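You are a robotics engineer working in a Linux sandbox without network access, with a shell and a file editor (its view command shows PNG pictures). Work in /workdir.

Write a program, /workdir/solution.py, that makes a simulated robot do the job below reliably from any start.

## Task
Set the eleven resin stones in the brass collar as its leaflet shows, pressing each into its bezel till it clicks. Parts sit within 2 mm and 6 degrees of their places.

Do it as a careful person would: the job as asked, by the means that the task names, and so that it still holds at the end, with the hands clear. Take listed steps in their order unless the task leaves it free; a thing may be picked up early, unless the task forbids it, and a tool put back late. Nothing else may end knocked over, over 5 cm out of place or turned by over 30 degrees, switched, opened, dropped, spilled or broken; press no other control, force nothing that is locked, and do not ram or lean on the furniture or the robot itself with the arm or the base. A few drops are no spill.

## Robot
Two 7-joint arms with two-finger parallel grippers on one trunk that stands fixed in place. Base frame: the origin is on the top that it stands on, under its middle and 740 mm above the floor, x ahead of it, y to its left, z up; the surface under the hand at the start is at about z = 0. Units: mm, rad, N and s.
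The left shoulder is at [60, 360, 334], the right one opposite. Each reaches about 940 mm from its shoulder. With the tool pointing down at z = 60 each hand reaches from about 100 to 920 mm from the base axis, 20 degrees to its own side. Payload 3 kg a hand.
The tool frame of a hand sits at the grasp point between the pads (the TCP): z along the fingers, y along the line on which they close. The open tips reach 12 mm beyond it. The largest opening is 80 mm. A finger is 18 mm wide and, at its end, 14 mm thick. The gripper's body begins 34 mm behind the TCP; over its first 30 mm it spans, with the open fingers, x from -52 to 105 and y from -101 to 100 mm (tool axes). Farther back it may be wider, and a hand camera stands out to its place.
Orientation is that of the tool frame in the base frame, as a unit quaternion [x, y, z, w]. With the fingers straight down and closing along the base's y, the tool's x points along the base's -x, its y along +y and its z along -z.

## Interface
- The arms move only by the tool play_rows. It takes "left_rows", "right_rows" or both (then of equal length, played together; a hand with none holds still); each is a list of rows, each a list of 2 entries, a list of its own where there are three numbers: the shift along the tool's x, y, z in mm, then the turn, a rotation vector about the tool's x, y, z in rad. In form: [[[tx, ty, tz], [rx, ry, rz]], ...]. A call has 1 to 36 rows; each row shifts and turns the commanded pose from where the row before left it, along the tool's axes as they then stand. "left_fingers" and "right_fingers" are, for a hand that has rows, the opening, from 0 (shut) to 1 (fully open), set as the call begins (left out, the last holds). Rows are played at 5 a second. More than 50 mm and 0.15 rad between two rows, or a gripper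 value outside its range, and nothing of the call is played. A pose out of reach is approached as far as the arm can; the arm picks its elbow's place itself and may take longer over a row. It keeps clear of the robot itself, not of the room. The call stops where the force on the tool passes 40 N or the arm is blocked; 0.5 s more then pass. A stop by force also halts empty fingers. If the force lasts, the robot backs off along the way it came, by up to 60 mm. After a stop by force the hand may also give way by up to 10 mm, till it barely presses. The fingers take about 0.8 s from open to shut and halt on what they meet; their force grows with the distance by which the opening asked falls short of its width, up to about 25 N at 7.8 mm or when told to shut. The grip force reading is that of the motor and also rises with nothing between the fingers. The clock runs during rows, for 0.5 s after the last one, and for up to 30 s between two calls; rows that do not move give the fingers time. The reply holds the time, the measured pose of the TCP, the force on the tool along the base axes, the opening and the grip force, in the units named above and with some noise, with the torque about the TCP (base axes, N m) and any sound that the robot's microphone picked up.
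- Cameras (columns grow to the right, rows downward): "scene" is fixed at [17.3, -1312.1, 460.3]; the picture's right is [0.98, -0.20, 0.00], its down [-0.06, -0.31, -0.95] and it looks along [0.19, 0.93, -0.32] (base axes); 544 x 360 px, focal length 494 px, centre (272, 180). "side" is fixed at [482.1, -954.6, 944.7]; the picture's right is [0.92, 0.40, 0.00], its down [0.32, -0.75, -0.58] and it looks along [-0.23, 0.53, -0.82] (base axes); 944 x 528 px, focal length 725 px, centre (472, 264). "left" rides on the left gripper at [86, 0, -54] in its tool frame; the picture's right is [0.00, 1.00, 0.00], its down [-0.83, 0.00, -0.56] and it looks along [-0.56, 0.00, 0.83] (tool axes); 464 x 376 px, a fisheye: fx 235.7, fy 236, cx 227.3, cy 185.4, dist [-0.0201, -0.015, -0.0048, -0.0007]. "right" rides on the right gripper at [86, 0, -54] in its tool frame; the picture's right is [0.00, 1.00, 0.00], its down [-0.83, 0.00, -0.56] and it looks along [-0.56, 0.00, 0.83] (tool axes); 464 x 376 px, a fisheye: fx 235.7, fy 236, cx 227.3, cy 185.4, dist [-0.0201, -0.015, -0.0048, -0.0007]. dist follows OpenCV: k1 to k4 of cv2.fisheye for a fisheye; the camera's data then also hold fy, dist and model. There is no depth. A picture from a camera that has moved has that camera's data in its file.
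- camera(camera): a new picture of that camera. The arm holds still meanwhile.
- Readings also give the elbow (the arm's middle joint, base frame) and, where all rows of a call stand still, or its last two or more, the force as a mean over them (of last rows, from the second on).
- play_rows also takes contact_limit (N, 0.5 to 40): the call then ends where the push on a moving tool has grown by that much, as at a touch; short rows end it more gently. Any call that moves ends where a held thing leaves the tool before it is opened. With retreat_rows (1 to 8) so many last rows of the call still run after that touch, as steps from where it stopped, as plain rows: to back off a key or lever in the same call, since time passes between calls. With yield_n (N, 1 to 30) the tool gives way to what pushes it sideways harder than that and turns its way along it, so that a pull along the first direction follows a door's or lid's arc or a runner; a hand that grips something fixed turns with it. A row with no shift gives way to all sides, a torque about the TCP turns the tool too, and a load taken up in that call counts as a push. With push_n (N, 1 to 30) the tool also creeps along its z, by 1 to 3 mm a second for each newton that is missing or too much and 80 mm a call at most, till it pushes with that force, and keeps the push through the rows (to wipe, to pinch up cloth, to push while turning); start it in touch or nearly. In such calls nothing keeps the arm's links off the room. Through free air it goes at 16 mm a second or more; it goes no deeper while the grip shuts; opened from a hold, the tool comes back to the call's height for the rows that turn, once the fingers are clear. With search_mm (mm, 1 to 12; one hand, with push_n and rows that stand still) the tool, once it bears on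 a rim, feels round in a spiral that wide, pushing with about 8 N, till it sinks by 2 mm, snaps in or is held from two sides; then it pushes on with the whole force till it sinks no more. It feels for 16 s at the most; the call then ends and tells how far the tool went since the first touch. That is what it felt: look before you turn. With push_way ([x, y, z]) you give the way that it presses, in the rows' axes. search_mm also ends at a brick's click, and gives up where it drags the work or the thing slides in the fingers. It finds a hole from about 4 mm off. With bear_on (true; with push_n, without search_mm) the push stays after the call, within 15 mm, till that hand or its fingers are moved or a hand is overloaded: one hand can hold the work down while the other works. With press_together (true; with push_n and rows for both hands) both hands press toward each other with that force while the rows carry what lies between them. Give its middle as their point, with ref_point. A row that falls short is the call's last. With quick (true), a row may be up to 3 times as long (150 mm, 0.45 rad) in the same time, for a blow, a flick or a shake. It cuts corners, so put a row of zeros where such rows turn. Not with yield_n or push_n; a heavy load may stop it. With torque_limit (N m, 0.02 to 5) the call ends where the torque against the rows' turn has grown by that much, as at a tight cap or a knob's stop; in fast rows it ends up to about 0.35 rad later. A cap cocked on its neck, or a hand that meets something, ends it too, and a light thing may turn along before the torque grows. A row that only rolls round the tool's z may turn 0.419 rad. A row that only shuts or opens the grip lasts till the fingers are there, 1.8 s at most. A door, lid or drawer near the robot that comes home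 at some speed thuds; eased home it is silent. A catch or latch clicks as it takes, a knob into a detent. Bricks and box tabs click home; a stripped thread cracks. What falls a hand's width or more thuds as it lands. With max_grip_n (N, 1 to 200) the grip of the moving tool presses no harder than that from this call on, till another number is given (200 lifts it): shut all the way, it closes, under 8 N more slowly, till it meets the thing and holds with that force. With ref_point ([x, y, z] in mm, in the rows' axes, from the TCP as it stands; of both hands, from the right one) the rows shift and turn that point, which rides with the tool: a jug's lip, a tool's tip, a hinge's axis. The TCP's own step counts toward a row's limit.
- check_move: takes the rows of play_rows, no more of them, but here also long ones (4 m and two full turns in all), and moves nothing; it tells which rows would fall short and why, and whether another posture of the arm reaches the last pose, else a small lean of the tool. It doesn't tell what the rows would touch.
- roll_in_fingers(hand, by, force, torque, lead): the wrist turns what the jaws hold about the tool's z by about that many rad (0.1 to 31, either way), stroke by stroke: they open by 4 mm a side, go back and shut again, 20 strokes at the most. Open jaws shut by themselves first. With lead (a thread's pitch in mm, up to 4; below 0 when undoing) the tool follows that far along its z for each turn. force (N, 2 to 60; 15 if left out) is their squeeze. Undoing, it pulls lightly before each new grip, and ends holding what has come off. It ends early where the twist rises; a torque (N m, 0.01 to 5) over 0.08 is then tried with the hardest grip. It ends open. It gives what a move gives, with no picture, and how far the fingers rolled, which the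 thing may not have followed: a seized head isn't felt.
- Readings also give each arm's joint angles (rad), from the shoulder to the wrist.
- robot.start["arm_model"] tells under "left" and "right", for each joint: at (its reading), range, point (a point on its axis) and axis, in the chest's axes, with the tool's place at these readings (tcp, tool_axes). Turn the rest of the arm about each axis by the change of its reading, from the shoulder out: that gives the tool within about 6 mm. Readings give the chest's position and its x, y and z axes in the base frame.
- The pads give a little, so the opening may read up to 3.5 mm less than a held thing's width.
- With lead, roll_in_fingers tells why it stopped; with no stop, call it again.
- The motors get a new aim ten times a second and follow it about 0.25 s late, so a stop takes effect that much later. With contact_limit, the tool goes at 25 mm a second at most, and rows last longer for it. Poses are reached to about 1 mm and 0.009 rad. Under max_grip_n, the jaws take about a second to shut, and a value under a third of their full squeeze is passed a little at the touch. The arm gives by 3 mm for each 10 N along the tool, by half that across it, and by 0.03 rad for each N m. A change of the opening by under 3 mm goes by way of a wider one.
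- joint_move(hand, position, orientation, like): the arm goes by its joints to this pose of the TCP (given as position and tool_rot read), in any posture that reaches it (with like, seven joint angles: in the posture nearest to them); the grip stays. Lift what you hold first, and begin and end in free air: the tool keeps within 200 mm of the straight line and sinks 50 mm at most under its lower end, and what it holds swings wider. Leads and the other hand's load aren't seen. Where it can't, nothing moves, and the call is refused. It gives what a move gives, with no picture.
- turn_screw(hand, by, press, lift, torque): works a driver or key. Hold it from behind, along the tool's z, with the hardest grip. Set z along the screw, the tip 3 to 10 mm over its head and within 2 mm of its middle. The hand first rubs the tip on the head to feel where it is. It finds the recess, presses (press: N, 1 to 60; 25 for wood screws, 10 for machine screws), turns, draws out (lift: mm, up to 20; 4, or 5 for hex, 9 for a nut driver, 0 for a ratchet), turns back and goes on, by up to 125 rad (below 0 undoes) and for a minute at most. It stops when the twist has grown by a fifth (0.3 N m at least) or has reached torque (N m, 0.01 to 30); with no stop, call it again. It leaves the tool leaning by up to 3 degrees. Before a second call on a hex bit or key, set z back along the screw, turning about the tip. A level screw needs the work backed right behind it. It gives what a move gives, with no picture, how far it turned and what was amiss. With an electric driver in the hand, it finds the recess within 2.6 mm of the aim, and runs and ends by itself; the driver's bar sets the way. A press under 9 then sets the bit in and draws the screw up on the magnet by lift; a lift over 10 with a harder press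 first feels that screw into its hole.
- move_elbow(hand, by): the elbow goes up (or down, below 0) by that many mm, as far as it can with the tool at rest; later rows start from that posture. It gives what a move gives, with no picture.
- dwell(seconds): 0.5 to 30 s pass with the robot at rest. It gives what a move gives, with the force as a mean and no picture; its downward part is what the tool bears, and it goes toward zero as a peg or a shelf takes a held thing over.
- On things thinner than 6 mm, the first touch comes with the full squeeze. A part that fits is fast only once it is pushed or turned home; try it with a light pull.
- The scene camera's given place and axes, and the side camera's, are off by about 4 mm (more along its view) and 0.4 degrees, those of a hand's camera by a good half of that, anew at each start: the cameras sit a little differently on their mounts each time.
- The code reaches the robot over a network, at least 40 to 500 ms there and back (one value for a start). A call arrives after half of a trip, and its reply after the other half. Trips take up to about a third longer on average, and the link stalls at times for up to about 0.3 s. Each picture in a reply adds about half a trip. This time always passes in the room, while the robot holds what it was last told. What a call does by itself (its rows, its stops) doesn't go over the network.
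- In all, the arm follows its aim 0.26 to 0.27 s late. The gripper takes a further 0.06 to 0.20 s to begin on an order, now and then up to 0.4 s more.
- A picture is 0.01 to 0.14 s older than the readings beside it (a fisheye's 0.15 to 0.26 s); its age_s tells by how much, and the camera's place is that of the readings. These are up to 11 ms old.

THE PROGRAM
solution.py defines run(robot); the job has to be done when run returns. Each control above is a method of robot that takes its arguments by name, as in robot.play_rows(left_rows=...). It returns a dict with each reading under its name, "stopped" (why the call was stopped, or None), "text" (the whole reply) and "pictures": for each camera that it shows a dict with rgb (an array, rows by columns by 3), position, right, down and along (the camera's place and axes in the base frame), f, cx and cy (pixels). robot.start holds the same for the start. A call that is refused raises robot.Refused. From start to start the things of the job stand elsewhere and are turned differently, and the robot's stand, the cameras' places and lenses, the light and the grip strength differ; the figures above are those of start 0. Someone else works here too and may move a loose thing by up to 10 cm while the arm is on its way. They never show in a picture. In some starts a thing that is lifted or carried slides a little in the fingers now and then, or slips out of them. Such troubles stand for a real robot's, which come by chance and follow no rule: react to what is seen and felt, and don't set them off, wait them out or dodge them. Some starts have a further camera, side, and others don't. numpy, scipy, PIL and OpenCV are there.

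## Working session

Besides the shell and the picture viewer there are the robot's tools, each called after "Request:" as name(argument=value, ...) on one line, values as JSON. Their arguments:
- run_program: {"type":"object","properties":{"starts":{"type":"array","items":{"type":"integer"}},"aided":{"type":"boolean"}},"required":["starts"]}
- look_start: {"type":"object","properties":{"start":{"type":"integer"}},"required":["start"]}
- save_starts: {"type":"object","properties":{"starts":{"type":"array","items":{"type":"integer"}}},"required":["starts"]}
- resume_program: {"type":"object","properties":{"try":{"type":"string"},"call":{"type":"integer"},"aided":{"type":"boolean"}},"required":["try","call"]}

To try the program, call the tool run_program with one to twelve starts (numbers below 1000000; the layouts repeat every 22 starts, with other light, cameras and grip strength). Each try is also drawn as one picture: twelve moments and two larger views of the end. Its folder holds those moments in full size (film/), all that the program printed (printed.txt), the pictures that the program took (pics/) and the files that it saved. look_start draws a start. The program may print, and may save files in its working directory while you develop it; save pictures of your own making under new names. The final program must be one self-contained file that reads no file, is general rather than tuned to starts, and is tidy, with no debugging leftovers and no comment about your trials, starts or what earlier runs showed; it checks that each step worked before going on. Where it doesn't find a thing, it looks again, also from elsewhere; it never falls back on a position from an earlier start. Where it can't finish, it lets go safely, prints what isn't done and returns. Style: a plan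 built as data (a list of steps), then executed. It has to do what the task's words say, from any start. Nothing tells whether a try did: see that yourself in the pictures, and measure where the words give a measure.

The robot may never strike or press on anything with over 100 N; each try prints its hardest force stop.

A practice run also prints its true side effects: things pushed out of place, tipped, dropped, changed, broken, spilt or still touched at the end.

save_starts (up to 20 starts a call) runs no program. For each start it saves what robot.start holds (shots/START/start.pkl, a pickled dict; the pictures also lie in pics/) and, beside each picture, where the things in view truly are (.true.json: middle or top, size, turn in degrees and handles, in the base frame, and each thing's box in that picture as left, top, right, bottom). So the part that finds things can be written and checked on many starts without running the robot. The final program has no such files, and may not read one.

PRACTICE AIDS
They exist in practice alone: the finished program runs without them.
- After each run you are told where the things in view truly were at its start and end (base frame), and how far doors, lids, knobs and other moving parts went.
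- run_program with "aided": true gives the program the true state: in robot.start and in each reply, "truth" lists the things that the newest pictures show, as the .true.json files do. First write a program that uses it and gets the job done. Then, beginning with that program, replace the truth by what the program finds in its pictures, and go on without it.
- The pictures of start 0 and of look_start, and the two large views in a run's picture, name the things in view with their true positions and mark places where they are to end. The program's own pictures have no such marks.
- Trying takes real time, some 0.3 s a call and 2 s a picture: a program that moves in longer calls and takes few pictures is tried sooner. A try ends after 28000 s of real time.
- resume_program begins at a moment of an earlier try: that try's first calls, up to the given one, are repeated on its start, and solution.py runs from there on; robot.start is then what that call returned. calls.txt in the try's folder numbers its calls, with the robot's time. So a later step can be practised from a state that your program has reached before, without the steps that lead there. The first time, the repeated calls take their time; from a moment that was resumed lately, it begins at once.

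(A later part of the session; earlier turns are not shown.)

Request:
run_program(starts=[342,343,344,345,346,347,348,349,350,351,355,359])

```text
start 342: the program ran to its end; ended at 1110 s after 598 calls; force stops 0; side effects: none; picture: runs/049_start342/film.png
truly, at the start (base frame, mm): oval teal stone middle [178.0, -612.0, 6.0], turned -9.0 degrees; square orange stone middle [177.0, -351.0, 6.0], turned -55.0 degrees; square orange stone middle [216.0, -497.0, 6.0], turned -163.0 degrees; oval purple stone middle [348.0, -559.0, 6.0], turned -60.0 degrees; oval purple stone middle [116.0, -207.0, 6.0], turned -154.0 degrees; round red stone middle [159.0, -537.0, 6.0], turned -73.0 degrees; round red stone middle [470.0, -174.0, 6.0], turned -110.0 degrees; round blue stone middle [319.0, -204.0, 6.0], turned -87.0 degrees; round blue stone middle [305.0, -657.0, 6.0], turned -100.0 degrees; six-sided green stone middle [363.0, -240.0, 6.0], turned -76.0 degrees; six-sided green stone middle [278.0, -172.0, 6.0], turned -18.0 degrees; blue thread spool middle [475.0, 90.0, 18.0], turned -90.0 degrees; vial stopper middle [95.0, -814.0, 9.0], turned 90.0 degrees; orange bead vial middle [170.0, -785.0, 23.0], turned -90.0 degrees; green bead vial middle [170.0, -845.0, 23.0], turned -90.0 degrees; warp roller middle [373.0, 10.0, 12.0], turned -90.0 degrees
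truly, at the end (base frame, mm): oval teal stone middle [300.0, -391.0, 30.0], turned 89.0 degrees; square orange stone middle [310.0, -354.0, 29.0], turned -89.0 degrees; square orange stone middle [311.0, -427.0, 29.0], turned -179.0 degrees; oval purple stone middle [331.0, -325.0, 30.0], turned -88.0 degrees; oval purple stone middle [333.0, -456.0, 30.0], turned 90.0 degrees; round red stone middle [364.0, -471.0, 30.0], turned -55.0 degrees; round red stone middle [362.0, -308.0, 30.0], turned -136.0 degrees; round blue stone middle [268.0, -370.0, 30.0], turned -116.0 degrees; round blue stone middle [269.0, -412.0, 30.0], turned -159.0 degrees; six-sided green stone middle [291.0, -456.0, 29.0], turned -149.0 degrees; six-sided green stone middle [289.0, -326.0, 29.0], turned -89.0 degrees; brass collar middle [357.0, -390.0, 23.0], turned -89.0 degrees; collar leaflet middle [604.0, -365.0, 133.0], turned -89.0 degrees; loom leaflet middle [614.0, 205.0, 133.0], turned -90.0 degrees; comb bar middle [365.0, -50.0, 10.0], turned -90.0 degrees; white bead pot middle [475.0, 263.0, 16.0], turned -90.0 degrees
set the right purple stone: the fingers met something beside the purple stone
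set the right purple stone: the fingers met something beside the purple stone
All eleven stones are set.

start 343: the program ran to its end; ended at 786 s after 523 calls; force stops 0; side effects: none; picture: runs/049_start343/film.png
truly, at the start (base frame, mm): oval teal stone middle [309.0, -614.0, 6.0], turned -46.0 degrees; square orange stone middle [286.0, -188.0, 6.0], turned -80.0 degrees; square orange stone middle [177.0, -517.0, 6.0], turned -124.0 degrees; oval purple stone middle [403.0, -579.0, 6.0], turned -73.0 degrees; oval purple stone middle [293.0, -115.0, 6.0], turned -149.0 degrees; round red stone middle [148.0, -433.0, 6.0], turned -95.0 degrees; round red stone middle [243.0, -165.0, 6.0], turned -69.0 degrees; round blue stone middle [322.0, -235.0, 6.0], turned -123.0 degrees; round blue stone middle [251.0, -623.0, 6.0], turned -103.0 degrees; six-sided green stone middle [374.0, -225.0, 6.0], turned -88.0 degrees; six-sided green stone middle [172.0, -227.0, 6.0], turned -19.0 degrees; collar leaflet middle [600.0, -352.0, 133.0], turned -93.0 degrees; brass collar middle [358.0, -390.0, 23.0], turned -90.0 degrees; blue thread spool middle [475.0, 90.0, 18.0], turned -90.0 degrees; comb bar middle [365.0, -50.0, 10.0], turned -90.0 degrees; loom leaflet middle [614.0, 205.0, 133.0], turned -90.0 degrees
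truly, at the end (base frame, mm): oval teal stone middle [300.0, -391.0, 30.0], turned -90.0 degrees; square orange stone middle [310.0, -354.0, 29.0], turned -89.0 degrees; square orange stone middle [311.0, -428.0, 29.0], turned -179.0 degrees; oval purple stone middle [333.0, -456.0, 30.0], turned -89.0 degrees; oval purple stone middle [331.0, -325.0, 30.0], turned 90.0 degrees; round red stone middle [364.0, -472.0, 30.0], turned -54.0 degrees; round red stone middle [362.0, -308.0, 30.0], turned -130.0 degrees; round blue stone middle [268.0, -370.0, 30.0], turned 170.0 degrees; round blue stone middle [269.0, -413.0, 30.0], turned -54.0 degrees; six-sided green stone middle [289.0, -327.0, 29.0], turned -149.0 degrees; six-sided green stone middle [291.0, -456.0, 29.0], turned -29.0 degrees; brass collar middle [357.0, -390.0, 23.0], turned -89.0 degrees; collar leaflet middle [600.0, -352.0, 133.0], turned -93.0 degrees; loom leaflet middle [614.0, 205.0, 133.0], turned -90.0 degrees; comb bar middle [365.0, -50.0, 10.0], turned -90.0 degrees; white bead pot middle [475.0, 263.0, 16.0], turned -90.0 degrees
set the left purple stone: stopped in row 9 (right hand): the held thing left the tool; the commanded pose is now the measured one
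All eleven stones are set.

start 344: the program ran to its end; ended at 865 s after 530 calls; force stops 0; side effects: none; picture: runs/049_start344/film.png
truly, at the start (base frame, mm): oval teal stone middle [313.0, -642.0, 6.0], turned -4.0 degrees; square orange stone middle [156.0, -206.0, 6.0], turned -92.0 degrees; square orange stone middle [283.0, -575.0, 6.0], turned -114.0 degrees; oval purple stone middle [352.0, -556.0, 6.0], turned -59.0 degrees; oval purple stone middle [215.0, -177.0, 6.0], turned -135.0 degrees; round red stone middle [221.0, -485.0, 6.0], turned -75.0 degrees; round red stone middle [429.0, -132.0, 6.0], turned -96.0 degrees; round blue stone middle [275.0, -201.0, 6.0], turned -99.0 degrees; round blue stone middle [248.0, -645.0, 6.0], turned -75.0 degrees; six-sided green stone middle [422.0, -194.0, 6.0], turned -101.0 degrees; six-sided green stone middle [178.0, -247.0, 6.0], turned -79.0 degrees; blue thread spool middle [475.0, 90.0, 18.0], turned -90.0 degrees; warp roller middle [373.0, 10.0, 12.0], turned -90.0 degrees; comb bar middle [365.0, -50.0, 10.0], turned -90.0 degrees; red bead pot middle [475.0, 147.0, 16.0], turned -90.0 degrees; loom leaflet middle [614.0, 205.0, 133.0], turned -90.0 degrees
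truly, at the end (base frame, mm): oval teal stone middle [301.0, -388.0, 30.0], turned 90.0 degrees; square orange stone middle [311.0, -352.0, 29.0], turned 179.0 degrees; square orange stone middle [310.0, -425.0, 29.0], turned 180.0 degrees; oval purple stone middle [332.0, -454.0, 30.0], turned -91.0 degrees; oval purple stone middle [333.0, -323.0, 30.0], turned -92.0 degrees; round red stone middle [362.0, -471.0, 30.0], turned -97.0 degrees; round red stone middle [364.0, -307.0, 30.0], turned 159.0 degrees; round blue stone middle [269.0, -367.0, 30.0], turned -123.0 degrees; round blue stone middle [268.0, -409.0, 30.0], turned 5.0 degrees; six-sided green stone middle [291.0, -323.0, 29.0], turned -151.0 degrees; six-sided green stone middle [289.0, -453.0, 29.0], turned 29.0 degrees; brass collar middle [357.0, -389.0, 23.0], turned -91.0 degrees; collar leaflet middle [603.0, -412.0, 133.0], turned -92.0 degrees; loom leaflet middle [614.0, 205.0, 133.0], turned -90.0 degrees; comb bar middle [365.0, -50.0, 10.0], turned -90.0 degrees; white bead pot middle [475.0, 263.0, 16.0], turned -90.0 degrees
set the left blue stone: stopped in row 6 (right hand): the held thing left the tool; the commanded pose is now the measured one
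set the left blue stone: stopped in row 9 (right hand): the held thing left the tool; the commanded pose is now the measured one
All eleven stones are set.

start 345: the program ran to its end; ended at 899 s after 533 calls; force stops 0; side effects: none; picture: runs/049_start345/film.png
truly, at the start (base frame, mm): oval teal stone middle [162.0, -603.0, 6.0], turned -42.0 degrees; square orange stone middle [141.0, -225.0, 6.0], turned -45.0 degrees; square orange stone middle [301.0, -570.0, 6.0], turned -142.0 degrees; oval purple stone middle [363.0, -560.0, 6.0], turned -35.0 degrees; oval purple stone middle [197.0, -177.0, 6.0], turned -129.0 degrees; round red stone middle [221.0, -521.0, 6.0], turned -127.0 degrees; round red stone middle [257.0, -187.0, 6.0], turned -71.0 degrees; round blue stone middle [167.0, -337.0, 6.0], turned -88.0 degrees; round blue stone middle [270.0, -624.0, 6.0], turned -117.0 degrees; six-sided green stone middle [395.0, -252.0, 6.0], turned -90.0 degrees; six-sided green stone middle [352.0, -206.0, 6.0], turned -19.0 degrees; brass collar middle [358.0, -390.0, 23.0], turned -90.0 degrees; collar leaflet middle [583.0, -419.0, 133.0], turned -89.0 degrees; loom leaflet middle [614.0, 205.0, 133.0], turned -90.0 degrees; blue thread spool middle [475.0, 90.0, 18.0], turned -90.0 degrees; red bead pot middle [475.0, 147.0, 16.0], turned -90.0 degrees
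truly, at the end (base frame, mm): oval teal stone middle [302.0, -389.0, 30.0], turned 91.0 degrees; square orange stone middle [312.0, -352.0, 29.0], turned -180.0 degrees; square orange stone middle [312.0, -426.0, 29.0], turned -180.0 degrees; oval purple stone middle [334.0, -455.0, 30.0], turned -90.0 degrees; oval purple stone middle [333.0, -323.0, 30.0], turned -90.0 degrees; round red stone middle [364.0, -471.0, 30.0], turned -172.0 degrees; round red stone middle [364.0, -307.0, 30.0], turned -118.0 degrees; round blue stone middle [270.0, -411.0, 30.0], turned -69.0 degrees; round blue stone middle [270.0, -368.0, 30.0], turned -57.0 degrees; six-sided green stone middle [291.0, -454.0, 29.0], turned -150.0 degrees; six-sided green stone middle [291.0, -324.0, 29.0], turned -90.0 degrees; brass collar middle [359.0, -389.0, 23.0], turned -90.0 degrees; collar leaflet middle [583.0, -419.0, 133.0], turned -89.0 degrees; loom leaflet middle [614.0, 205.0, 133.0], turned -90.0 degrees; comb bar middle [365.0, -50.0, 10.0], turned -90.0 degrees; white bead pot middle [475.0, 263.0, 16.0], turned -90.0 degrees
All eleven stones are set.

start 346: the program ran to its end; ended at 825 s after 540 calls; force stops 0; side effects: none; picture: runs/049_start346/film.png
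truly, at the start (base frame, mm): oval teal stone middle [322.0, -615.0, 6.0], turned -24.0 degrees; square orange stone middle [283.0, -253.0, 6.0], turned -75.0 degrees; square orange stone middle [274.0, -540.0, 6.0], turned -122.0 degrees; oval purple stone middle [395.0, -571.0, 6.0], turned -52.0 degrees; oval purple stone middle [256.0, -100.0, 6.0], turned -151.0 degrees; round red stone middle [164.0, -562.0, 6.0], turned -66.0 degrees; round red stone middle [373.0, -133.0, 6.0], turned -54.0 degrees; round blue stone middle [312.0, -171.0, 6.0], turned -72.0 degrees; round blue stone middle [115.0, -582.0, 6.0], turned -82.0 degrees; six-sided green stone middle [396.0, -197.0, 6.0], turned -66.0 degrees; six-sided green stone middle [162.0, -185.0, 6.0], turned -37.0 degrees; collar leaflet middle [605.0, -387.0, 133.0], turned -91.0 degrees; brass collar middle [358.0, -390.0, 23.0], turned -90.0 degrees; blue thread spool middle [475.0, 90.0, 18.0], turned -90.0 degrees; comb bar middle [365.0, -50.0, 10.0], turned -90.0 degrees; warp roller middle [373.0, 10.0, 12.0], turned -90.0 degrees
truly, at the end (base frame, mm): oval teal stone middle [301.0, -391.0, 30.0], turned 90.0 degrees; square orange stone middle [310.0, -354.0, 29.0], turned 1.0 degrees; square orange stone middle [311.0, -428.0, 29.0], turned 92.0 degrees; oval purple stone middle [334.0, -456.0, 30.0], turned -90.0 degrees; oval purple stone middle [332.0, -325.0, 30.0], turned 91.0 degrees; round red stone middle [364.0, -472.0, 30.0], turned -47.0 degrees; round red stone middle [362.0, -308.0, 30.0], turned -154.0 degrees; round blue stone middle [268.0, -370.0, 30.0], turned -112.0 degrees; round blue stone middle [269.0, -413.0, 30.0], turned -13.0 degrees; six-sided green stone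 middle [291.0, -456.0, 29.0], turned -28.0 degrees; six-sided green stone middle [289.0, -326.0, 29.0], turned -149.0 degrees; brass collar middle [357.0, -390.0, 23.0], turned -89.0 degrees; collar leaflet middle [605.0, -387.0, 133.0], turned -91.0 degrees; loom leaflet middle [614.0, 205.0, 133.0], turned -90.0 degrees; comb bar middle [365.0, -50.0, 10.0], turned -90.0 degrees; white bead pot middle [475.0, 263.0, 16.0], turned -90.0 degrees
All eleven stones are set.

start 347: the program ran to its end; ended at 911 s after 603 calls; force stops 0; side effects: none; picture: runs/049_start347/film.png
truly, at the start (base frame, mm): oval teal stone middle [353.0, -647.0, 6.0], turned 5.0 degrees; square orange stone middle [261.0, -245.0, 6.0], turned -66.0 degrees; square orange stone middle [281.0, -605.0, 6.0], turned -99.0 degrees; oval purple stone middle [264.0, -527.0, 6.0], turned -22.0 degrees; oval purple stone middle [205.0, -134.0, 6.0], turned -113.0 degrees; round red stone middle [196.0, -599.0, 6.0], turned -93.0 degrees; round red stone middle [265.0, -165.0, 6.0], turned -57.0 degrees; round blue stone middle [218.0, -279.0, 6.0], turned -116.0 degrees; round blue stone middle [146.0, -552.0, 6.0], turned -82.0 degrees; six-sided green stone middle [413.0, -186.0, 6.0], turned -96.0 degrees; six-sided green stone middle [309.0, -165.0, 6.0], turned -84.0 degrees; brass collar middle [358.0, -390.0, 23.0], turned -90.0 degrees; collar leaflet middle [593.0, -365.0, 133.0], turned -87.0 degrees; blue thread spool middle [475.0, 90.0, 18.0], turned -90.0 degrees; loom leaflet middle [614.0, 205.0, 133.0], turned -90.0 degrees; warp roller middle [373.0, 10.0, 12.0], turned -90.0 degrees
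truly, at the end (base frame, mm): oval teal stone middle [302.0, -391.0, 30.0], turned 89.0 degrees; square orange stone middle [312.0, -354.0, 29.0], turned -1.0 degrees; square orange stone middle [312.0, -427.0, 29.0], turned -180.0 degrees; oval purple stone middle [333.0, -456.0, 30.0], turned 89.0 degrees; oval purple stone middle [334.0, -325.0, 30.0], turned -91.0 degrees; round red stone middle [364.0, -472.0, 30.0], turned -76.0 degrees; round red stone middle [364.0, -309.0, 30.0], turned -107.0 degrees; round blue stone middle [269.0, -412.0, 30.0], turned -113.0 degrees; round blue stone middle [269.0, -369.0, 30.0], turned -20.0 degrees; six-sided green stone middle [291.0, -455.0, 29.0], turned -90.0 degrees; six-sided green stone middle [291.0, -326.0, 29.0], turned 150.0 degrees; brass collar middle [358.0, -391.0, 23.0], turned -90.0 degrees; collar leaflet middle [593.0, -365.0, 133.0], turned -87.0 degrees; loom leaflet middle [614.0, 205.0, 133.0], turned -90.0 degrees; comb bar middle [365.0, -50.0, 10.0], turned -90.0 degrees; white bead pot middle [475.0, 263.0, 16.0], turned -90.0 degrees
lay out the purple stones: the fingers met something beside the purple stone
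set the middle teal stone: stopped in row 10 (right hand): the held thing left the tool; the commanded pose is now the measured one
set the right blue stone: no blue stone is in sight
All eleven stones are set.

start 348: the program ran to its end; ended at 973 s after 538 calls; force stops 0; side effects: none; picture: runs/049_start348/film.png
truly, at the start (base frame, mm): oval teal stone middle [388.0, -443.0, 6.0], turned 4.0 degrees; square orange stone middle [190.0, -80.0, 6.0], turned -82.0 degrees; square orange stone middle [195.0, -320.0, 6.0], turned -152.0 degrees; oval purple stone middle [292.0, -386.0, 6.0], turned -44.0 degrees; oval purple stone middle [140.0, -24.0, 6.0], turned -171.0 degrees; round red stone middle [180.0, -277.0, 6.0], turned -52.0 degrees; round red stone middle [246.0, 26.0, 6.0], turned -102.0 degrees; round blue stone middle [406.0, 10.0, 6.0], turned -94.0 degrees; round blue stone middle [344.0, -425.0, 6.0], turned -61.0 degrees; six-sided green stone middle [368.0, -43.0, 6.0], turned -111.0 degrees; six-sided green stone middle [284.0, 84.0, 6.0], turned -30.0 degrees; collar leaflet middle [602.0, -262.0, 133.0], turned -90.0 degrees; clasp tin middle [290.0, -585.0, 9.0], turned -90.0 degrees; teal bead vial middle [230.0, -585.0, 23.0], turned -90.0 degrees; purple bead vial middle [290.0, -645.0, 23.0], turned -90.0 degrees; white elastic reel middle [230.0, -645.0, 15.0], turned -90.0 degrees
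truly, at the end (base frame, mm): oval teal stone middle [302.0, -190.0, 30.0], turned 90.0 degrees; square orange stone middle [312.0, -153.0, 29.0], turned -91.0 degrees; square orange stone middle [312.0, -227.0, 29.0], turned -89.0 degrees; oval purple stone middle [334.0, -256.0, 30.0], turned -89.0 degrees; oval purple stone middle [334.0, -125.0, 30.0], turned 90.0 degrees; round red stone middle [364.0, -272.0, 30.0], turned -24.0 degrees; round red stone middle [364.0, -108.0, 30.0], turned -129.0 degrees; round blue stone middle [270.0, -169.0, 30.0], turned -120.0 degrees; round blue stone middle [270.0, -212.0, 30.0], turned -51.0 degrees; six-sided green stone middle [291.0, -255.0, 29.0], turned -150.0 degrees; six-sided green stone middle [291.0, -125.0, 29.0], turned -30.0 degrees; collar leaflet middle [602.0, -262.0, 133.0], turned -90.0 degrees; brass collar middle [359.0, -190.0, 23.0], turned -90.0 degrees; loom leaflet middle [614.0, 405.0, 133.0], turned -90.0 degrees; blue thread spool middle [475.0, 290.0, 18.0], turned -90.0 degrees; clasp tin middle [290.0, -585.0, 9.0], turned -90.0 degrees
All eleven stones are set.

start 349: the program ran to its end; ended at 915 s after 558 calls; force stops 0; side effects: none; picture: runs/049_start349/film.png
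truly, at the start (base frame, mm): oval teal stone middle [382.0, -444.0, 6.0], turned -58.0 degrees; square orange stone middle [354.0, -13.0, 6.0], turned -52.0 degrees; square orange stone middle [317.0, -407.0, 6.0], turned -113.0 degrees; oval purple stone middle [296.0, -348.0, 6.0], turned -80.0 degrees; oval purple stone middle [161.0, 44.0, 6.0], turned -162.0 degrees; round red stone middle [107.0, -257.0, 6.0], turned -68.0 degrees; round red stone middle [239.0, -28.0, 6.0], turned -78.0 degrees; round blue stone middle [201.0, -140.0, 6.0], turned -62.0 degrees; round blue stone middle [182.0, -284.0, 6.0], turned -105.0 degrees; six-sided green stone middle [436.0, 0.0, 6.0], turned -81.0 degrees; six-sided green stone middle [167.0, -57.0, 6.0], turned -45.0 degrees; collar leaflet middle [602.0, -175.0, 133.0], turned -87.0 degrees; clasp tin middle [290.0, -585.0, 9.0], turned -90.0 degrees; teal bead vial middle [230.0, -585.0, 23.0], turned -90.0 degrees; purple bead vial middle [290.0, -645.0, 23.0], turned -90.0 degrees; orange bead vial middle [170.0, -585.0, 23.0], turned -90.0 degrees
truly, at the end (base frame, mm): oval teal stone middle [300.0, -188.0, 30.0], turned -91.0 degrees; square orange stone middle [311.0, -152.0, 29.0], turned 0.0 degrees; square orange stone middle [310.0, -225.0, 29.0], turned -1.0 degrees; oval purple stone middle [331.0, -254.0, 30.0], turned -91.0 degrees; oval purple stone middle [333.0, -123.0, 30.0], turned -91.0 degrees; round red stone middle [361.0, -271.0, 30.0], turned -124.0 degrees; round red stone middle [364.0, -108.0, 30.0], turned -98.0 degrees; round blue stone middle [268.0, -166.0, 30.0], turned -89.0 degrees; round blue stone middle [268.0, -209.0, 30.0], turned -90.0 degrees; six-sided green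 stone middle [290.0, -123.0, 29.0], turned 28.0 degrees; six-sided green stone middle [288.0, -253.0, 29.0], turned -31.0 degrees; brass collar middle [357.0, -189.0, 23.0], turned -91.0 degrees; collar leaflet middle [602.0, -175.0, 133.0], turned -87.0 degrees; loom leaflet middle [614.0, 405.0, 133.0], turned -90.0 degrees; blue thread spool middle [475.0, 290.0, 18.0], turned -90.0 degrees; clasp tin middle [290.0, -585.0, 9.0], turned -90.0 degrees
All eleven stones are set.

start 350: the program ran to its end; ended at 806 s after 557 calls; force stops 0; side effects: none; picture: runs/049_start350/film.png
truly, at the start (base frame, mm): oval teal stone middle [278.0, -441.0, 6.0], turned -12.0 degrees; square orange stone middle [199.0, 0.0, 6.0], turned -88.0 degrees; square orange stone middle [171.0, -270.0, 6.0], turned -140.0 degrees; oval purple stone middle [428.0, -377.0, 6.0], turned -57.0 degrees; oval purple stone middle [200.0, 63.0, 6.0], turned -142.0 degrees; round red stone middle [224.0, -338.0, 6.0], turned -112.0 degrees; round red stone middle [370.0, 26.0, 6.0], turned -110.0 degrees; round blue stone middle [295.0, -18.0, 6.0], turned -75.0 degrees; round blue stone middle [328.0, -415.0, 6.0], turned -120.0 degrees; six-sided green stone middle [356.0, -35.0, 6.0], turned -111.0 degrees; six-sided green stone middle [175.0, -54.0, 6.0], turned -71.0 degrees; clasp tin middle [290.0, -585.0, 9.0], turned -90.0 degrees; teal bead vial middle [230.0, -585.0, 23.0], turned -90.0 degrees; purple bead vial middle [290.0, -645.0, 23.0], turned -90.0 degrees; collar leaflet middle [598.0, -201.0, 133.0], turned -91.0 degrees; white elastic reel middle [230.0, -645.0, 15.0], turned -90.0 degrees
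truly, at the end (base frame, mm): oval teal stone middle [301.0, -191.0, 30.0], turned -90.0 degrees; square orange stone middle [311.0, -227.0, 29.0], turned -90.0 degrees; square orange stone middle [312.0, -154.0, 29.0], turned -90.0 degrees; oval purple stone middle [333.0, -256.0, 30.0], turned -89.0 degrees; oval purple stone middle [333.0, -125.0, 30.0], turned 88.0 degrees; round red stone middle [364.0, -273.0, 30.0], turned -122.0 degrees; round red stone middle [364.0, -109.0, 30.0], turned -118.0 degrees; round blue stone middle [269.0, -169.0, 30.0], turned -119.0 degrees; round blue stone middle [269.0, -212.0, 30.0], turned -89.0 degrees; six-sided green stone middle [291.0, -126.0, 29.0], turned -91.0 degrees; six-sided green stone middle [290.0, -255.0, 29.0], turned -90.0 degrees; brass collar middle [358.0, -191.0, 23.0], turned -90.0 degrees; collar leaflet middle [598.0, -201.0, 133.0], turned -91.0 degrees; loom leaflet middle [614.0, 405.0, 133.0], turned -90.0 degrees; blue thread spool middle [475.0, 290.0, 18.0], turned -90.0 degrees; clasp tin middle [290.0, -585.0, 9.0], turned -90.0 degrees
set the middle teal stone: stopped in row 6 (right hand): the held thing left the tool; the commanded pose is now the measured one
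All eleven stones are set.

start 351: the program ran to its end; ended at 1003 s after 708 calls; force stops 0; side effects: none; picture: runs/049_start351/film.png
truly, at the start (base frame, mm): oval teal stone middle [416.0, -574.0, 6.0], turned -56.0 degrees; square orange stone middle [278.0, -201.0, 6.0], turned -108.0 degrees; square orange stone middle [292.0, -556.0, 6.0], turned -158.0 degrees; oval purple stone middle [302.0, -596.0, 6.0], turned -16.0 degrees; oval purple stone middle [340.0, -248.0, 6.0], turned -168.0 degrees; round red stone middle [217.0, -550.0, 6.0], turned -115.0 degrees; round red stone middle [245.0, -133.0, 6.0], turned -104.0 degrees; round blue stone middle [357.0, -202.0, 6.0], turned -105.0 degrees; round blue stone middle [335.0, -640.0, 6.0], turned -117.0 degrees; six-sided green stone middle [439.0, -200.0, 6.0], turned -101.0 degrees; six-sided green stone middle [292.0, -114.0, 6.0], turned -55.0 degrees; brass collar middle [358.0, -390.0, 23.0], turned -90.0 degrees; collar leaflet middle [595.0, -411.0, 133.0], turned -94.0 degrees; blue thread spool middle [475.0, 90.0, 18.0], turned -90.0 degrees; comb bar middle [365.0, -50.0, 10.0], turned -90.0 degrees; warp roller middle [373.0, 10.0, 12.0], turned -90.0 degrees
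truly, at the end (base frame, mm): oval teal stone middle [301.0, -391.0, 30.0], turned -90.0 degrees; square orange stone middle [311.0, -354.0, 29.0], turned -179.0 degrees; square orange stone middle [311.0, -428.0, 29.0], turned -179.0 degrees; oval purple stone middle [334.0, -456.0, 30.0], turned 90.0 degrees; oval purple stone middle [332.0, -325.0, 30.0], turned -90.0 degrees; round red stone middle [364.0, -472.0, 30.0], turned -107.0 degrees; round red stone middle [362.0, -309.0, 30.0], turned 159.0 degrees; round blue stone middle [268.0, -370.0, 30.0], turned -129.0 degrees; round blue stone middle [269.0, -413.0, 30.0], turned -47.0 degrees; six-sided green stone middle [291.0, -456.0, 29.0], turned -30.0 degrees; six-sided green stone middle [289.0, -327.0, 29.0], turned -30.0 degrees; brass collar middle [358.0, -391.0, 23.0], turned -89.0 degrees; collar leaflet middle [595.0, -411.0, 133.0], turned -94.0 degrees; loom leaflet middle [614.0, 205.0, 133.0], turned -90.0 degrees; comb bar middle [365.0, -50.0, 10.0], turned -90.0 degrees; white bead pot middle [475.0, 263.0, 16.0], turned -90.0 degrees
set the left purple stone: the fingers met something beside the purple stone
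set the left purple stone: the fingers met something beside the purple stone
set the left green stone: stopped in row 13 (right hand): the held thing left the tool; the commanded pose is now the measured one
set the right green stone: stopped in row 6 (right hand): the held thing left the tool; the commanded pose is now the measured one
All eleven stones are set.

start 355: the program ran to its end; ended at 939 s after 579 calls; force stops 0; side effects: none; picture: runs/049_start355/film.png
truly, at the start (base frame, mm): oval teal stone middle [411.0, -441.0, 6.0], turned -40.0 degrees; square orange stone middle [118.0, -78.0, 6.0], turned -72.0 degrees; square orange stone middle [170.0, -250.0, 6.0], turned -120.0 degrees; oval purple stone middle [352.0, -356.0, 6.0], turned -46.0 degrees; oval purple stone middle [202.0, -79.0, 6.0], turned -154.0 degrees; round red stone middle [167.0, -350.0, 6.0], turned -81.0 degrees; round red stone middle [365.0, -41.0, 6.0], turned -117.0 degrees; round blue stone middle [265.0, -45.0, 6.0], turned -80.0 degrees; round blue stone middle [195.0, -294.0, 6.0], turned -81.0 degrees; six-sided green stone middle [419.0, -5.0, 6.0], turned -98.0 degrees; six-sided green stone middle [284.0, 49.0, 6.0], turned -20.0 degrees; collar leaflet middle [586.0, -169.0, 133.0], turned -91.0 degrees; clasp tin middle [290.0, -585.0, 9.0], turned -90.0 degrees; purple bead vial middle [290.0, -645.0, 23.0], turned -90.0 degrees; teal bead vial middle [230.0, -585.0, 23.0], turned -90.0 degrees; kit leaflet middle [544.0, -810.0, 133.0], turned -90.0 degrees
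truly, at the end (base frame, mm): oval teal stone middle [301.0, -189.0, 30.0], turned -90.0 degrees; square orange stone middle [310.0, -226.0, 29.0], turned -90.0 degrees; square orange stone middle [311.0, -152.0, 29.0], turned -91.0 degrees; oval purple stone middle [333.0, -123.0, 30.0], turned -91.0 degrees; oval purple stone middle [332.0, -255.0, 30.0], turned -91.0 degrees; round red stone middle [362.0, -271.0, 30.0], turned -141.0 degrees; round red stone middle [364.0, -108.0, 30.0], turned -159.0 degrees; round blue stone middle [269.0, -167.0, 30.0], turned -159.0 degrees; round blue stone middle [268.0, -210.0, 30.0], turned -37.0 degrees; six-sided green stone middle [289.0, -253.0, 29.0], turned -90.0 degrees; six-sided green stone middle [291.0, -124.0, 29.0], turned -31.0 degrees; brass collar middle [357.0, -189.0, 23.0], turned -91.0 degrees; collar leaflet middle [586.0, -169.0, 133.0], turned -91.0 degrees; loom leaflet middle [614.0, 405.0, 133.0], turned -90.0 degrees; blue thread spool middle [475.0, 290.0, 18.0], turned -90.0 degrees; clasp tin middle [290.0, -585.0, 9.0], turned -90.0 degrees
set the right red stone: stopped in row 6 (right hand): the held thing left the tool; the commanded pose is now the measured one
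All eleven stones are set.

start 359: the program ran to its end; ended at 752 s after 493 calls; force stops 0; side effects: none; picture: runs/049_start359/film.png
truly, at the start (base frame, mm): oval teal stone middle [415.0, -643.0, 6.0], turned -43.0 degrees; square orange stone middle [135.0, -258.0, 6.0], turned -39.0 degrees; square orange stone middle [173.0, -549.0, 6.0], turned -137.0 degrees; oval purple stone middle [362.0, -595.0, 6.0], turned -31.0 degrees; oval purple stone middle [200.0, -201.0, 6.0], turned -148.0 degrees; round red stone middle [254.0, -524.0, 6.0], turned -120.0 degrees; round red stone middle [242.0, -205.0, 6.0], turned -126.0 degrees; round blue stone middle [216.0, -257.0, 6.0], turned -80.0 degrees; round blue stone middle [215.0, -602.0, 6.0], turned -126.0 degrees; six-sided green stone middle [371.0, -210.0, 6.0], turned -92.0 degrees; six-sided green stone middle [423.0, -211.0, 6.0], turned -17.0 degrees; loom leaflet middle [614.0, 205.0, 133.0], turned -90.0 degrees; vial stopper middle [95.0, -814.0, 9.0], turned 90.0 degrees; blue thread spool middle [475.0, 90.0, 18.0], turned -90.0 degrees; orange bead vial middle [170.0, -785.0, 23.0], turned -90.0 degrees; green bead vial middle [170.0, -845.0, 23.0], turned -90.0 degrees
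truly, at the end (base frame, mm): oval teal stone middle [301.0, -391.0, 30.0], turned -90.0 degrees; square orange stone middle [311.0, -354.0, 29.0], turned 179.0 degrees; square orange stone middle [311.0, -428.0, 29.0], turned 180.0 degrees; oval purple stone middle [333.0, -457.0, 30.0], turned 89.0 degrees; oval purple stone middle [333.0, -325.0, 30.0], turned 90.0 degrees; round red stone middle [363.0, -473.0, 30.0], turned -70.0 degrees; round red stone middle [364.0, -309.0, 30.0], turned -179.0 degrees; round blue stone middle [140.0, -306.0, 6.0], turned -6.0 degrees; round blue stone middle [215.0, -602.0, 6.0], turned -126.0 degrees; six-sided green stone middle [371.0, -210.0, 6.0], turned -92.0 degrees; six-sided green stone middle [281.0, -598.0, 6.0], turned -47.0 degrees; brass collar middle [358.0, -391.0, 23.0], turned -90.0 degrees; collar leaflet middle [599.0, -368.0, 133.0], turned -92.0 degrees; loom leaflet middle [614.0, 205.0, 133.0], turned -90.0 degrees; comb bar middle [365.0, -50.0, 10.0], turned -90.0 degrees; white bead pot middle [475.0, 263.0, 16.0], turned -90.0 degrees
lay out the teal stones: stopped in row 14 (right hand): the held thing left the tool; the commanded pose is now the measured one
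set the left blue stone: stopped in row 5 (right hand): the held thing left the tool; the commanded pose is now the measured one
set the left blue stone: the blue stone lies out of the hand's reach
set the left blue stone: the blue stone lies out of the hand's reach
set the left blue stone: the blue stone lies out of the hand's reach
set the left blue stone: the blue stone lies out of the hand's reach
set the left blue stone: the blue stone lies out of the hand's reach
set the left blue stone: the blue stone lies out of the hand's reach
Not done: set the left blue stone; set the right blue stone; set the left green stone; set the right green stone; check the collar
```

View /workdir/runs/049_start359/film.png

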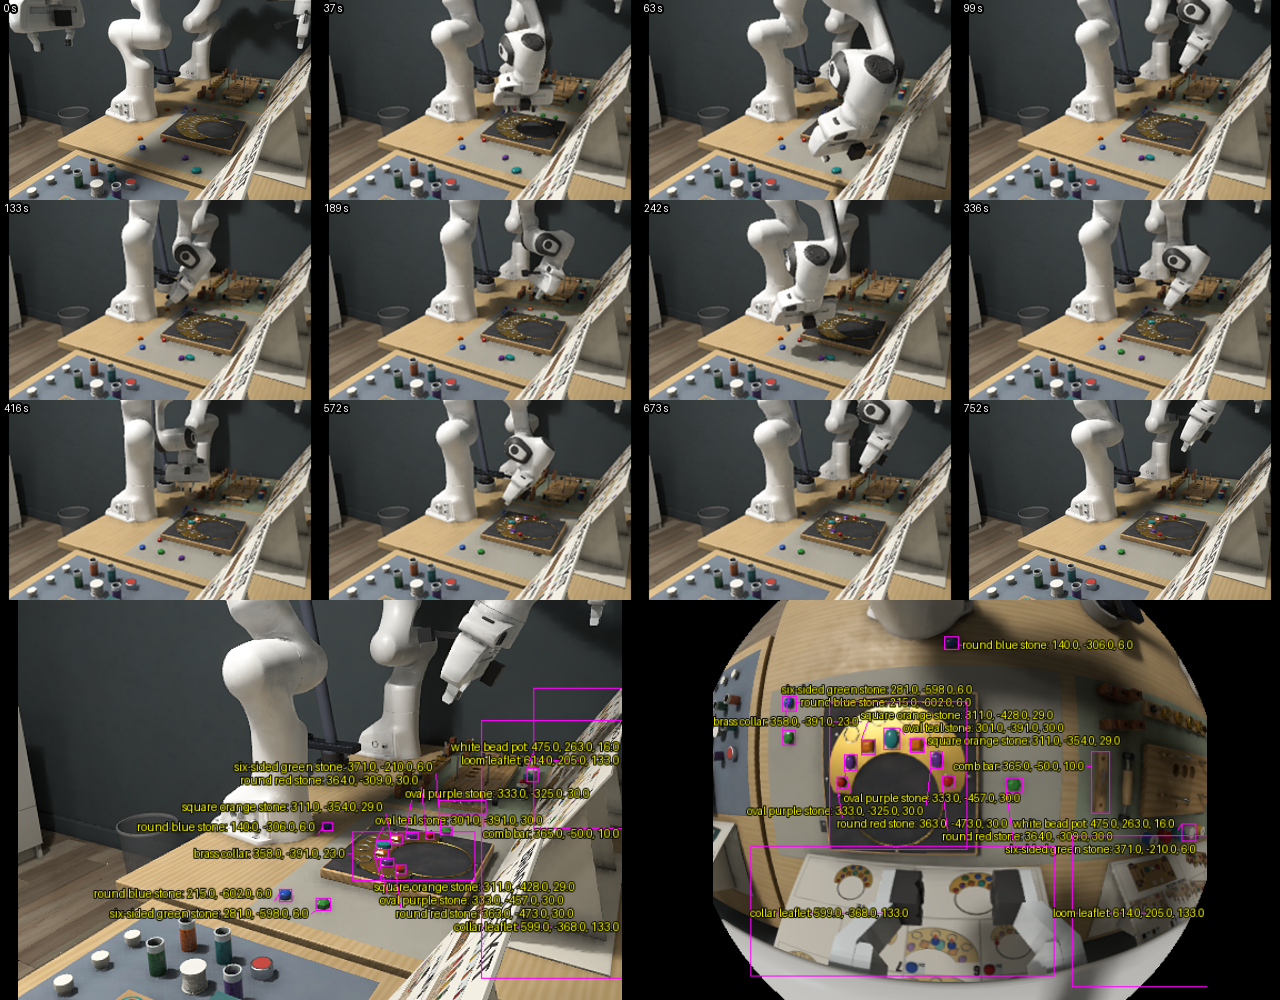

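```bash
cd /workdir; ls runs/049_start359; ls runs/049_start359/pics | wc -l; ls runs/049_start359/pics | tail -5; head -5 runs/049_start359/calls.txt | cut -c1-300; cat vp.py cp.py; cat tp.py
```

```text
calls.txt
film
film.png
pics
printed.txt
solution.py
170
533_right.png
537_right.json
537_right.png
542_right.json
542_right.png
1 1.3 s play_rows
2 3.6 s play_rows
3 7.1 s joint_move
4 8.2 s play_rows
5 9.1 s play_rows
import sys,cv2,numpy as np,glob,json
d=glob.glob('runs/'+sys.argv[1]+'*')[0]; T=[]
for k in sys.argv[2:]:
    im=cv2.imread(f'{d}/pics/{k}_right.png'); cv2.putText(im,k,(5,20),0,0.7,(0,255,255),2); T.append(im)
    print(k,json.load(open(f'{d}/pics/{k}_right.json'))['position'])
T+=[T[0]*0]*(-len(T)%3)
cv2.imwrite('v/a.png',np.vstack([np.hstack(T[i:i+3]) for i in range(0,len(T),3)]))
import sys,json,glob
exec(open('src/a_parts.py').read())
d=glob.glob('runs/'+sys.argv[1]+'*')[0]
np.set_printoptions(suppress=True,precision=1)
C=np.array([[0,1,0],[-0.83,0,-0.56],[-0.56,0,0.83]]).T
for k in sys.argv[2:]:
    j=json.load(open(f'{d}/pics/{k}_right.json'))
    A=np.array([j[x] for x in ('right','down','along')]).T
    R=Rotation.from_matrix(A@np.linalg.inv(C))
    p=pose_of(np.array(j['position'])-R.apply(LENS),R.as_quat()); print(k,p.round(1).tolist())
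import pickle,glob,time,sys,collections
from lib0 import truth
exec(open('src/a_parts.py').read()+open('src/b_vision.py').read()+open('src/c_plan.py').read())
np.set_printoptions(suppress=True,linewidth=200)
def layout(i):
    S={}
    for t in truth(i):
        if t['name'].endswith('stone'):
            cut=[c for c in CUTS if c.name in t['name']][0]
            S[tuple(t['centre'])]=Stone(cut,np.r_[t['centre'][:2],0],t['yaw']+(90 if cut.name in('teal','purple','green') else 0))
    return Collar(np.array([301,-190 if i in(3,4,18,19,20) else -390,0.]),0),list(S.values())
def sg(g,s): p=g.pose(s); return f"a{twist_of(p):.0f}p{p[4]:.0f}"+(f"r{p[5]:.0f}" if abs(p[5])>.1 else '')
if __name__=='__main__':
  for i in ([int(a) for a in sys.argv[1:]] or range(22)):
    c,S=layout(i); out=[]; t0=time.time(); hub=np.array([330,c.origin[1],100,0,25,0.])
    for s in sorted(S,key=lambda s:CUTS.index(s.cut)):
        k=[n for n,b in enumerate(BEZELS) if b.cut is s.cut][-1]; tgt=c.seated(BEZELS[k]); txt=''; others=[q for q in S if q is not s]
        TF=Terrain(c,others+[c.seated(q) for q in BEZELS[:k]]); T=Terrain(c,others); name=f"{s.cut.name[:2]}({s.foot[0]:.0f},{s.foot[1]:.0f})"
        for hop in range(5):
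            g=next(direct_grips(s,tgt,TF),None)
            if g:
                if not next(TF.routes(g.descent(s,c)[0],hub,30,g.load(s)),None): txt+=' NOROUTE-direct'
                break
            if next(viewpoints(s.foot,T),None) is None: txt+=' NOVIEW'
            g=next(rough_grips(s,T),None)
            if g:
                n=next((p for p in resting_places(s.cut,g,tgt.foot,T) if any(direct_grips(p,tgt,TF,(4,)))),None); txt+=' grip '+sg(g,s)
                if n is None: txt+=' NOSPOT'; break
                if not next(T.routes(g.descent(s,c)[0],g.descent(n,c)[0],30,g.load(s)),None): txt+=' NOROUTE'
            else:
                g=next(drags(s,T),None)
                if g is None: txt+=' NONE'; break
                n=replace(s,foot=s.foot+g.shift); txt+=f" drag {sg(g,s)} lw{leeway(g.pose(s)[None],80)[0]:.0f} {g.shift[:2].round().astype(int)}"
                if not next(T.routes(hub,g.descent(s,c)[0],80,None),None): txt+=' NOROUTE'
            s=n; S=others+[s]
        else: txt+=' UNSOLVED'
        if txt: out.append(name+txt)
    print(i,'%.0fs'%(time.time()-t0),' | '.join(out),flush=True)
```

```bash
cd /workdir; ls runs/049_start359/pics/*_right.png | sed 's/.*\///; s/_right.png//' | tr '\n' ' '; echo; python cp.py 049_start359 $(ls runs/049_start359/pics/*_right.png | sed 's/.*\///; s/_right.png//' | tail -48 | head -22); sed -n 385,430p runs/049_start359/calls.txt | tr '\n' ';'
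```

```text
000 007 021 026 030 035 040 044 049 054 059 077 082 086 091 097 103 118 122 135 144 149 154 160 173 177 188 197 202 206 210 222 233 237 248 261 265 275 287 291 295 300 314 326 330 335 347 358 362 375 387 391 403 412 417 427 431 435 440 445 449 453 457 463 467 471 475 480 484 489 493 498 502 506 510 516 520 524 528 533 537 542 
248 [310.0, -356.6, 52.7, -89.8, 24.7, 0.3]
261 [311.8, -413.0, 77.8, -88.9, 25.0, -0.4]
265 [185.3, -566.7, 68.4, -46.5, 24.9, 0.2]
275 [310.9, -431.5, 51.8, -89.7, 24.9, 0.1]
287 [310.4, -487.1, 77.0, -89.5, 24.9, -0.1]
291 [217.3, -183.8, 72.7, 47.8, 24.7, -0.1]
295 [183.7, -174.2, 68.4, 120.5, 34.7, 0.1]
300 [178.5, -151.4, 78.0, 112.5, 24.9, -0.1]
314 [333.3, -326.8, 53.1, 0.6, 34.9, 0.1]
326 [387.4, -327.3, 79.0, 0.6, 24.6, -0.1]
330 [340.2, -624.5, 65.1, -116.7, 25.0, -0.2]
335 [329.7, -656.0, 79.3, -114.0, 24.7, 0.1]
347 [332.5, -460.0, 53.5, 0.3, 24.8, -0.1]
358 [388.6, -459.5, 77.7, -0.2, 25.0, 0.3]
362 [255.4, -192.0, 65.3, 43.1, 24.9, -0.3]
375 [361.6, -312.1, 54.6, -9.8, 24.9, 0.1]
387 [417.2, -320.3, 79.1, -9.9, 24.8, 0.1]
391 [237.2, -556.7, 66.4, -90.6, 24.9, -0.1]
403 [363.5, -475.0, 52.7, -39.5, 25.0, -0.1]
412 [407.3, -511.4, 79.1, -40.0, 24.9, 0.0]
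417 [241.1, -259.6, 65.8, -0.1, 29.5, -0.1]
427 [364.3, -562.8, 208.7, 0.1, 25.0, -0.1]
385 594.3 s camera;386 595.0 s check_move;387 597.3 s play_rows;388 598.2 s play_rows;389 598.3 s camera;390 599.1 s check_move;391 603.0 s play_rows;392 603.9 s play_rows;393 604.1 s camera;394 608.1 s play_rows;395 608.5 s check_move;396 613.8 s play_rows;397 614.7 s play_rows;398 614.9 s camera;399 615.5 s check_move;400 617.8 s play_rows;401 618.9 s play_rows;402 619.0 s camera;403 620.0 s check_move;404 622.3 s play_rows;405 623.2 s play_rows;406 623.4 s camera;407 624.6 s check_move;408 628.5 s play_rows;409 629.4 s play_rows;410 629.5 s camera;411 633.5 s play_rows;412 633.9 s check_move;413 639.2 s play_rows;414 640.1 s play_rows;415 640.2 s camera;416 640.9 s check_move;417 643.2 s play_rows;418 644.1 s play_rows;419 644.3 s camera;420 645.0 s check_move;421 647.3 s play_rows;422 648.2 s play_rows;423 648.4 s camera;424 649.4 s check_move;425 653.3 s play_rows;426 654.2 s play_rows;427 654.4 s camera;428 658.9 s play_rows;429 659.2 s check_move;430 664.5 s play_rows;
```

```bash
cd /workdir; python vp.py 049_start359 417 427 431 435 440 445; sed -n 366,385p runs/049_start359/calls.txt | tr '\n' ';'; python cp.py 049_start359 417 427 431 435 440 445 449
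```

```text
417 [192.9, -259.4, 155.2]
427 [309.2, -562.7, 294.0]
431 [301.9, -392.7, 294.4]
435 [312.4, -222.1, 290.9]
440 [172.8, -286.4, 181.0]
445 [310.3, -563.6, 295.0]
366 565.8 s play_rows;367 566.0 s camera;368 567.2 s check_move;369 572.1 s play_rows;370 573.0 s play_rows;371 573.1 s camera;372 574.5 s play_rows;373 577.2 s play_rows;374 578.9 s play_rows;375 580.5 s play_rows;376 582.2 s play_rows;377 583.5 s play_rows;378 583.8 s check_move;379 589.1 s play_rows;380 590.0 s play_rows;381 590.2 s camera;382 590.9 s check_move;383 593.2 s play_rows;384 594.1 s play_rows;385 594.3 s camera;417 [241.1, -259.6, 65.8, -0.1, 29.5, -0.1]
427 [364.3, -562.8, 208.7, 0.1, 25.0, -0.1]
431 [357.7, -392.5, 209.5, 0.0, 24.6, 0.1]
435 [367.7, -222.1, 205.7, -0.2, 24.9, 0.2]
440 [191.9, -273.7, 82.1, 33.1, 44.8, 0.1]
445 [366.1, -563.8, 210.1, -0.1, 24.6, -0.0]
449 [358.4, -392.2, 208.5, -0.1, 24.9, 0.2]
```

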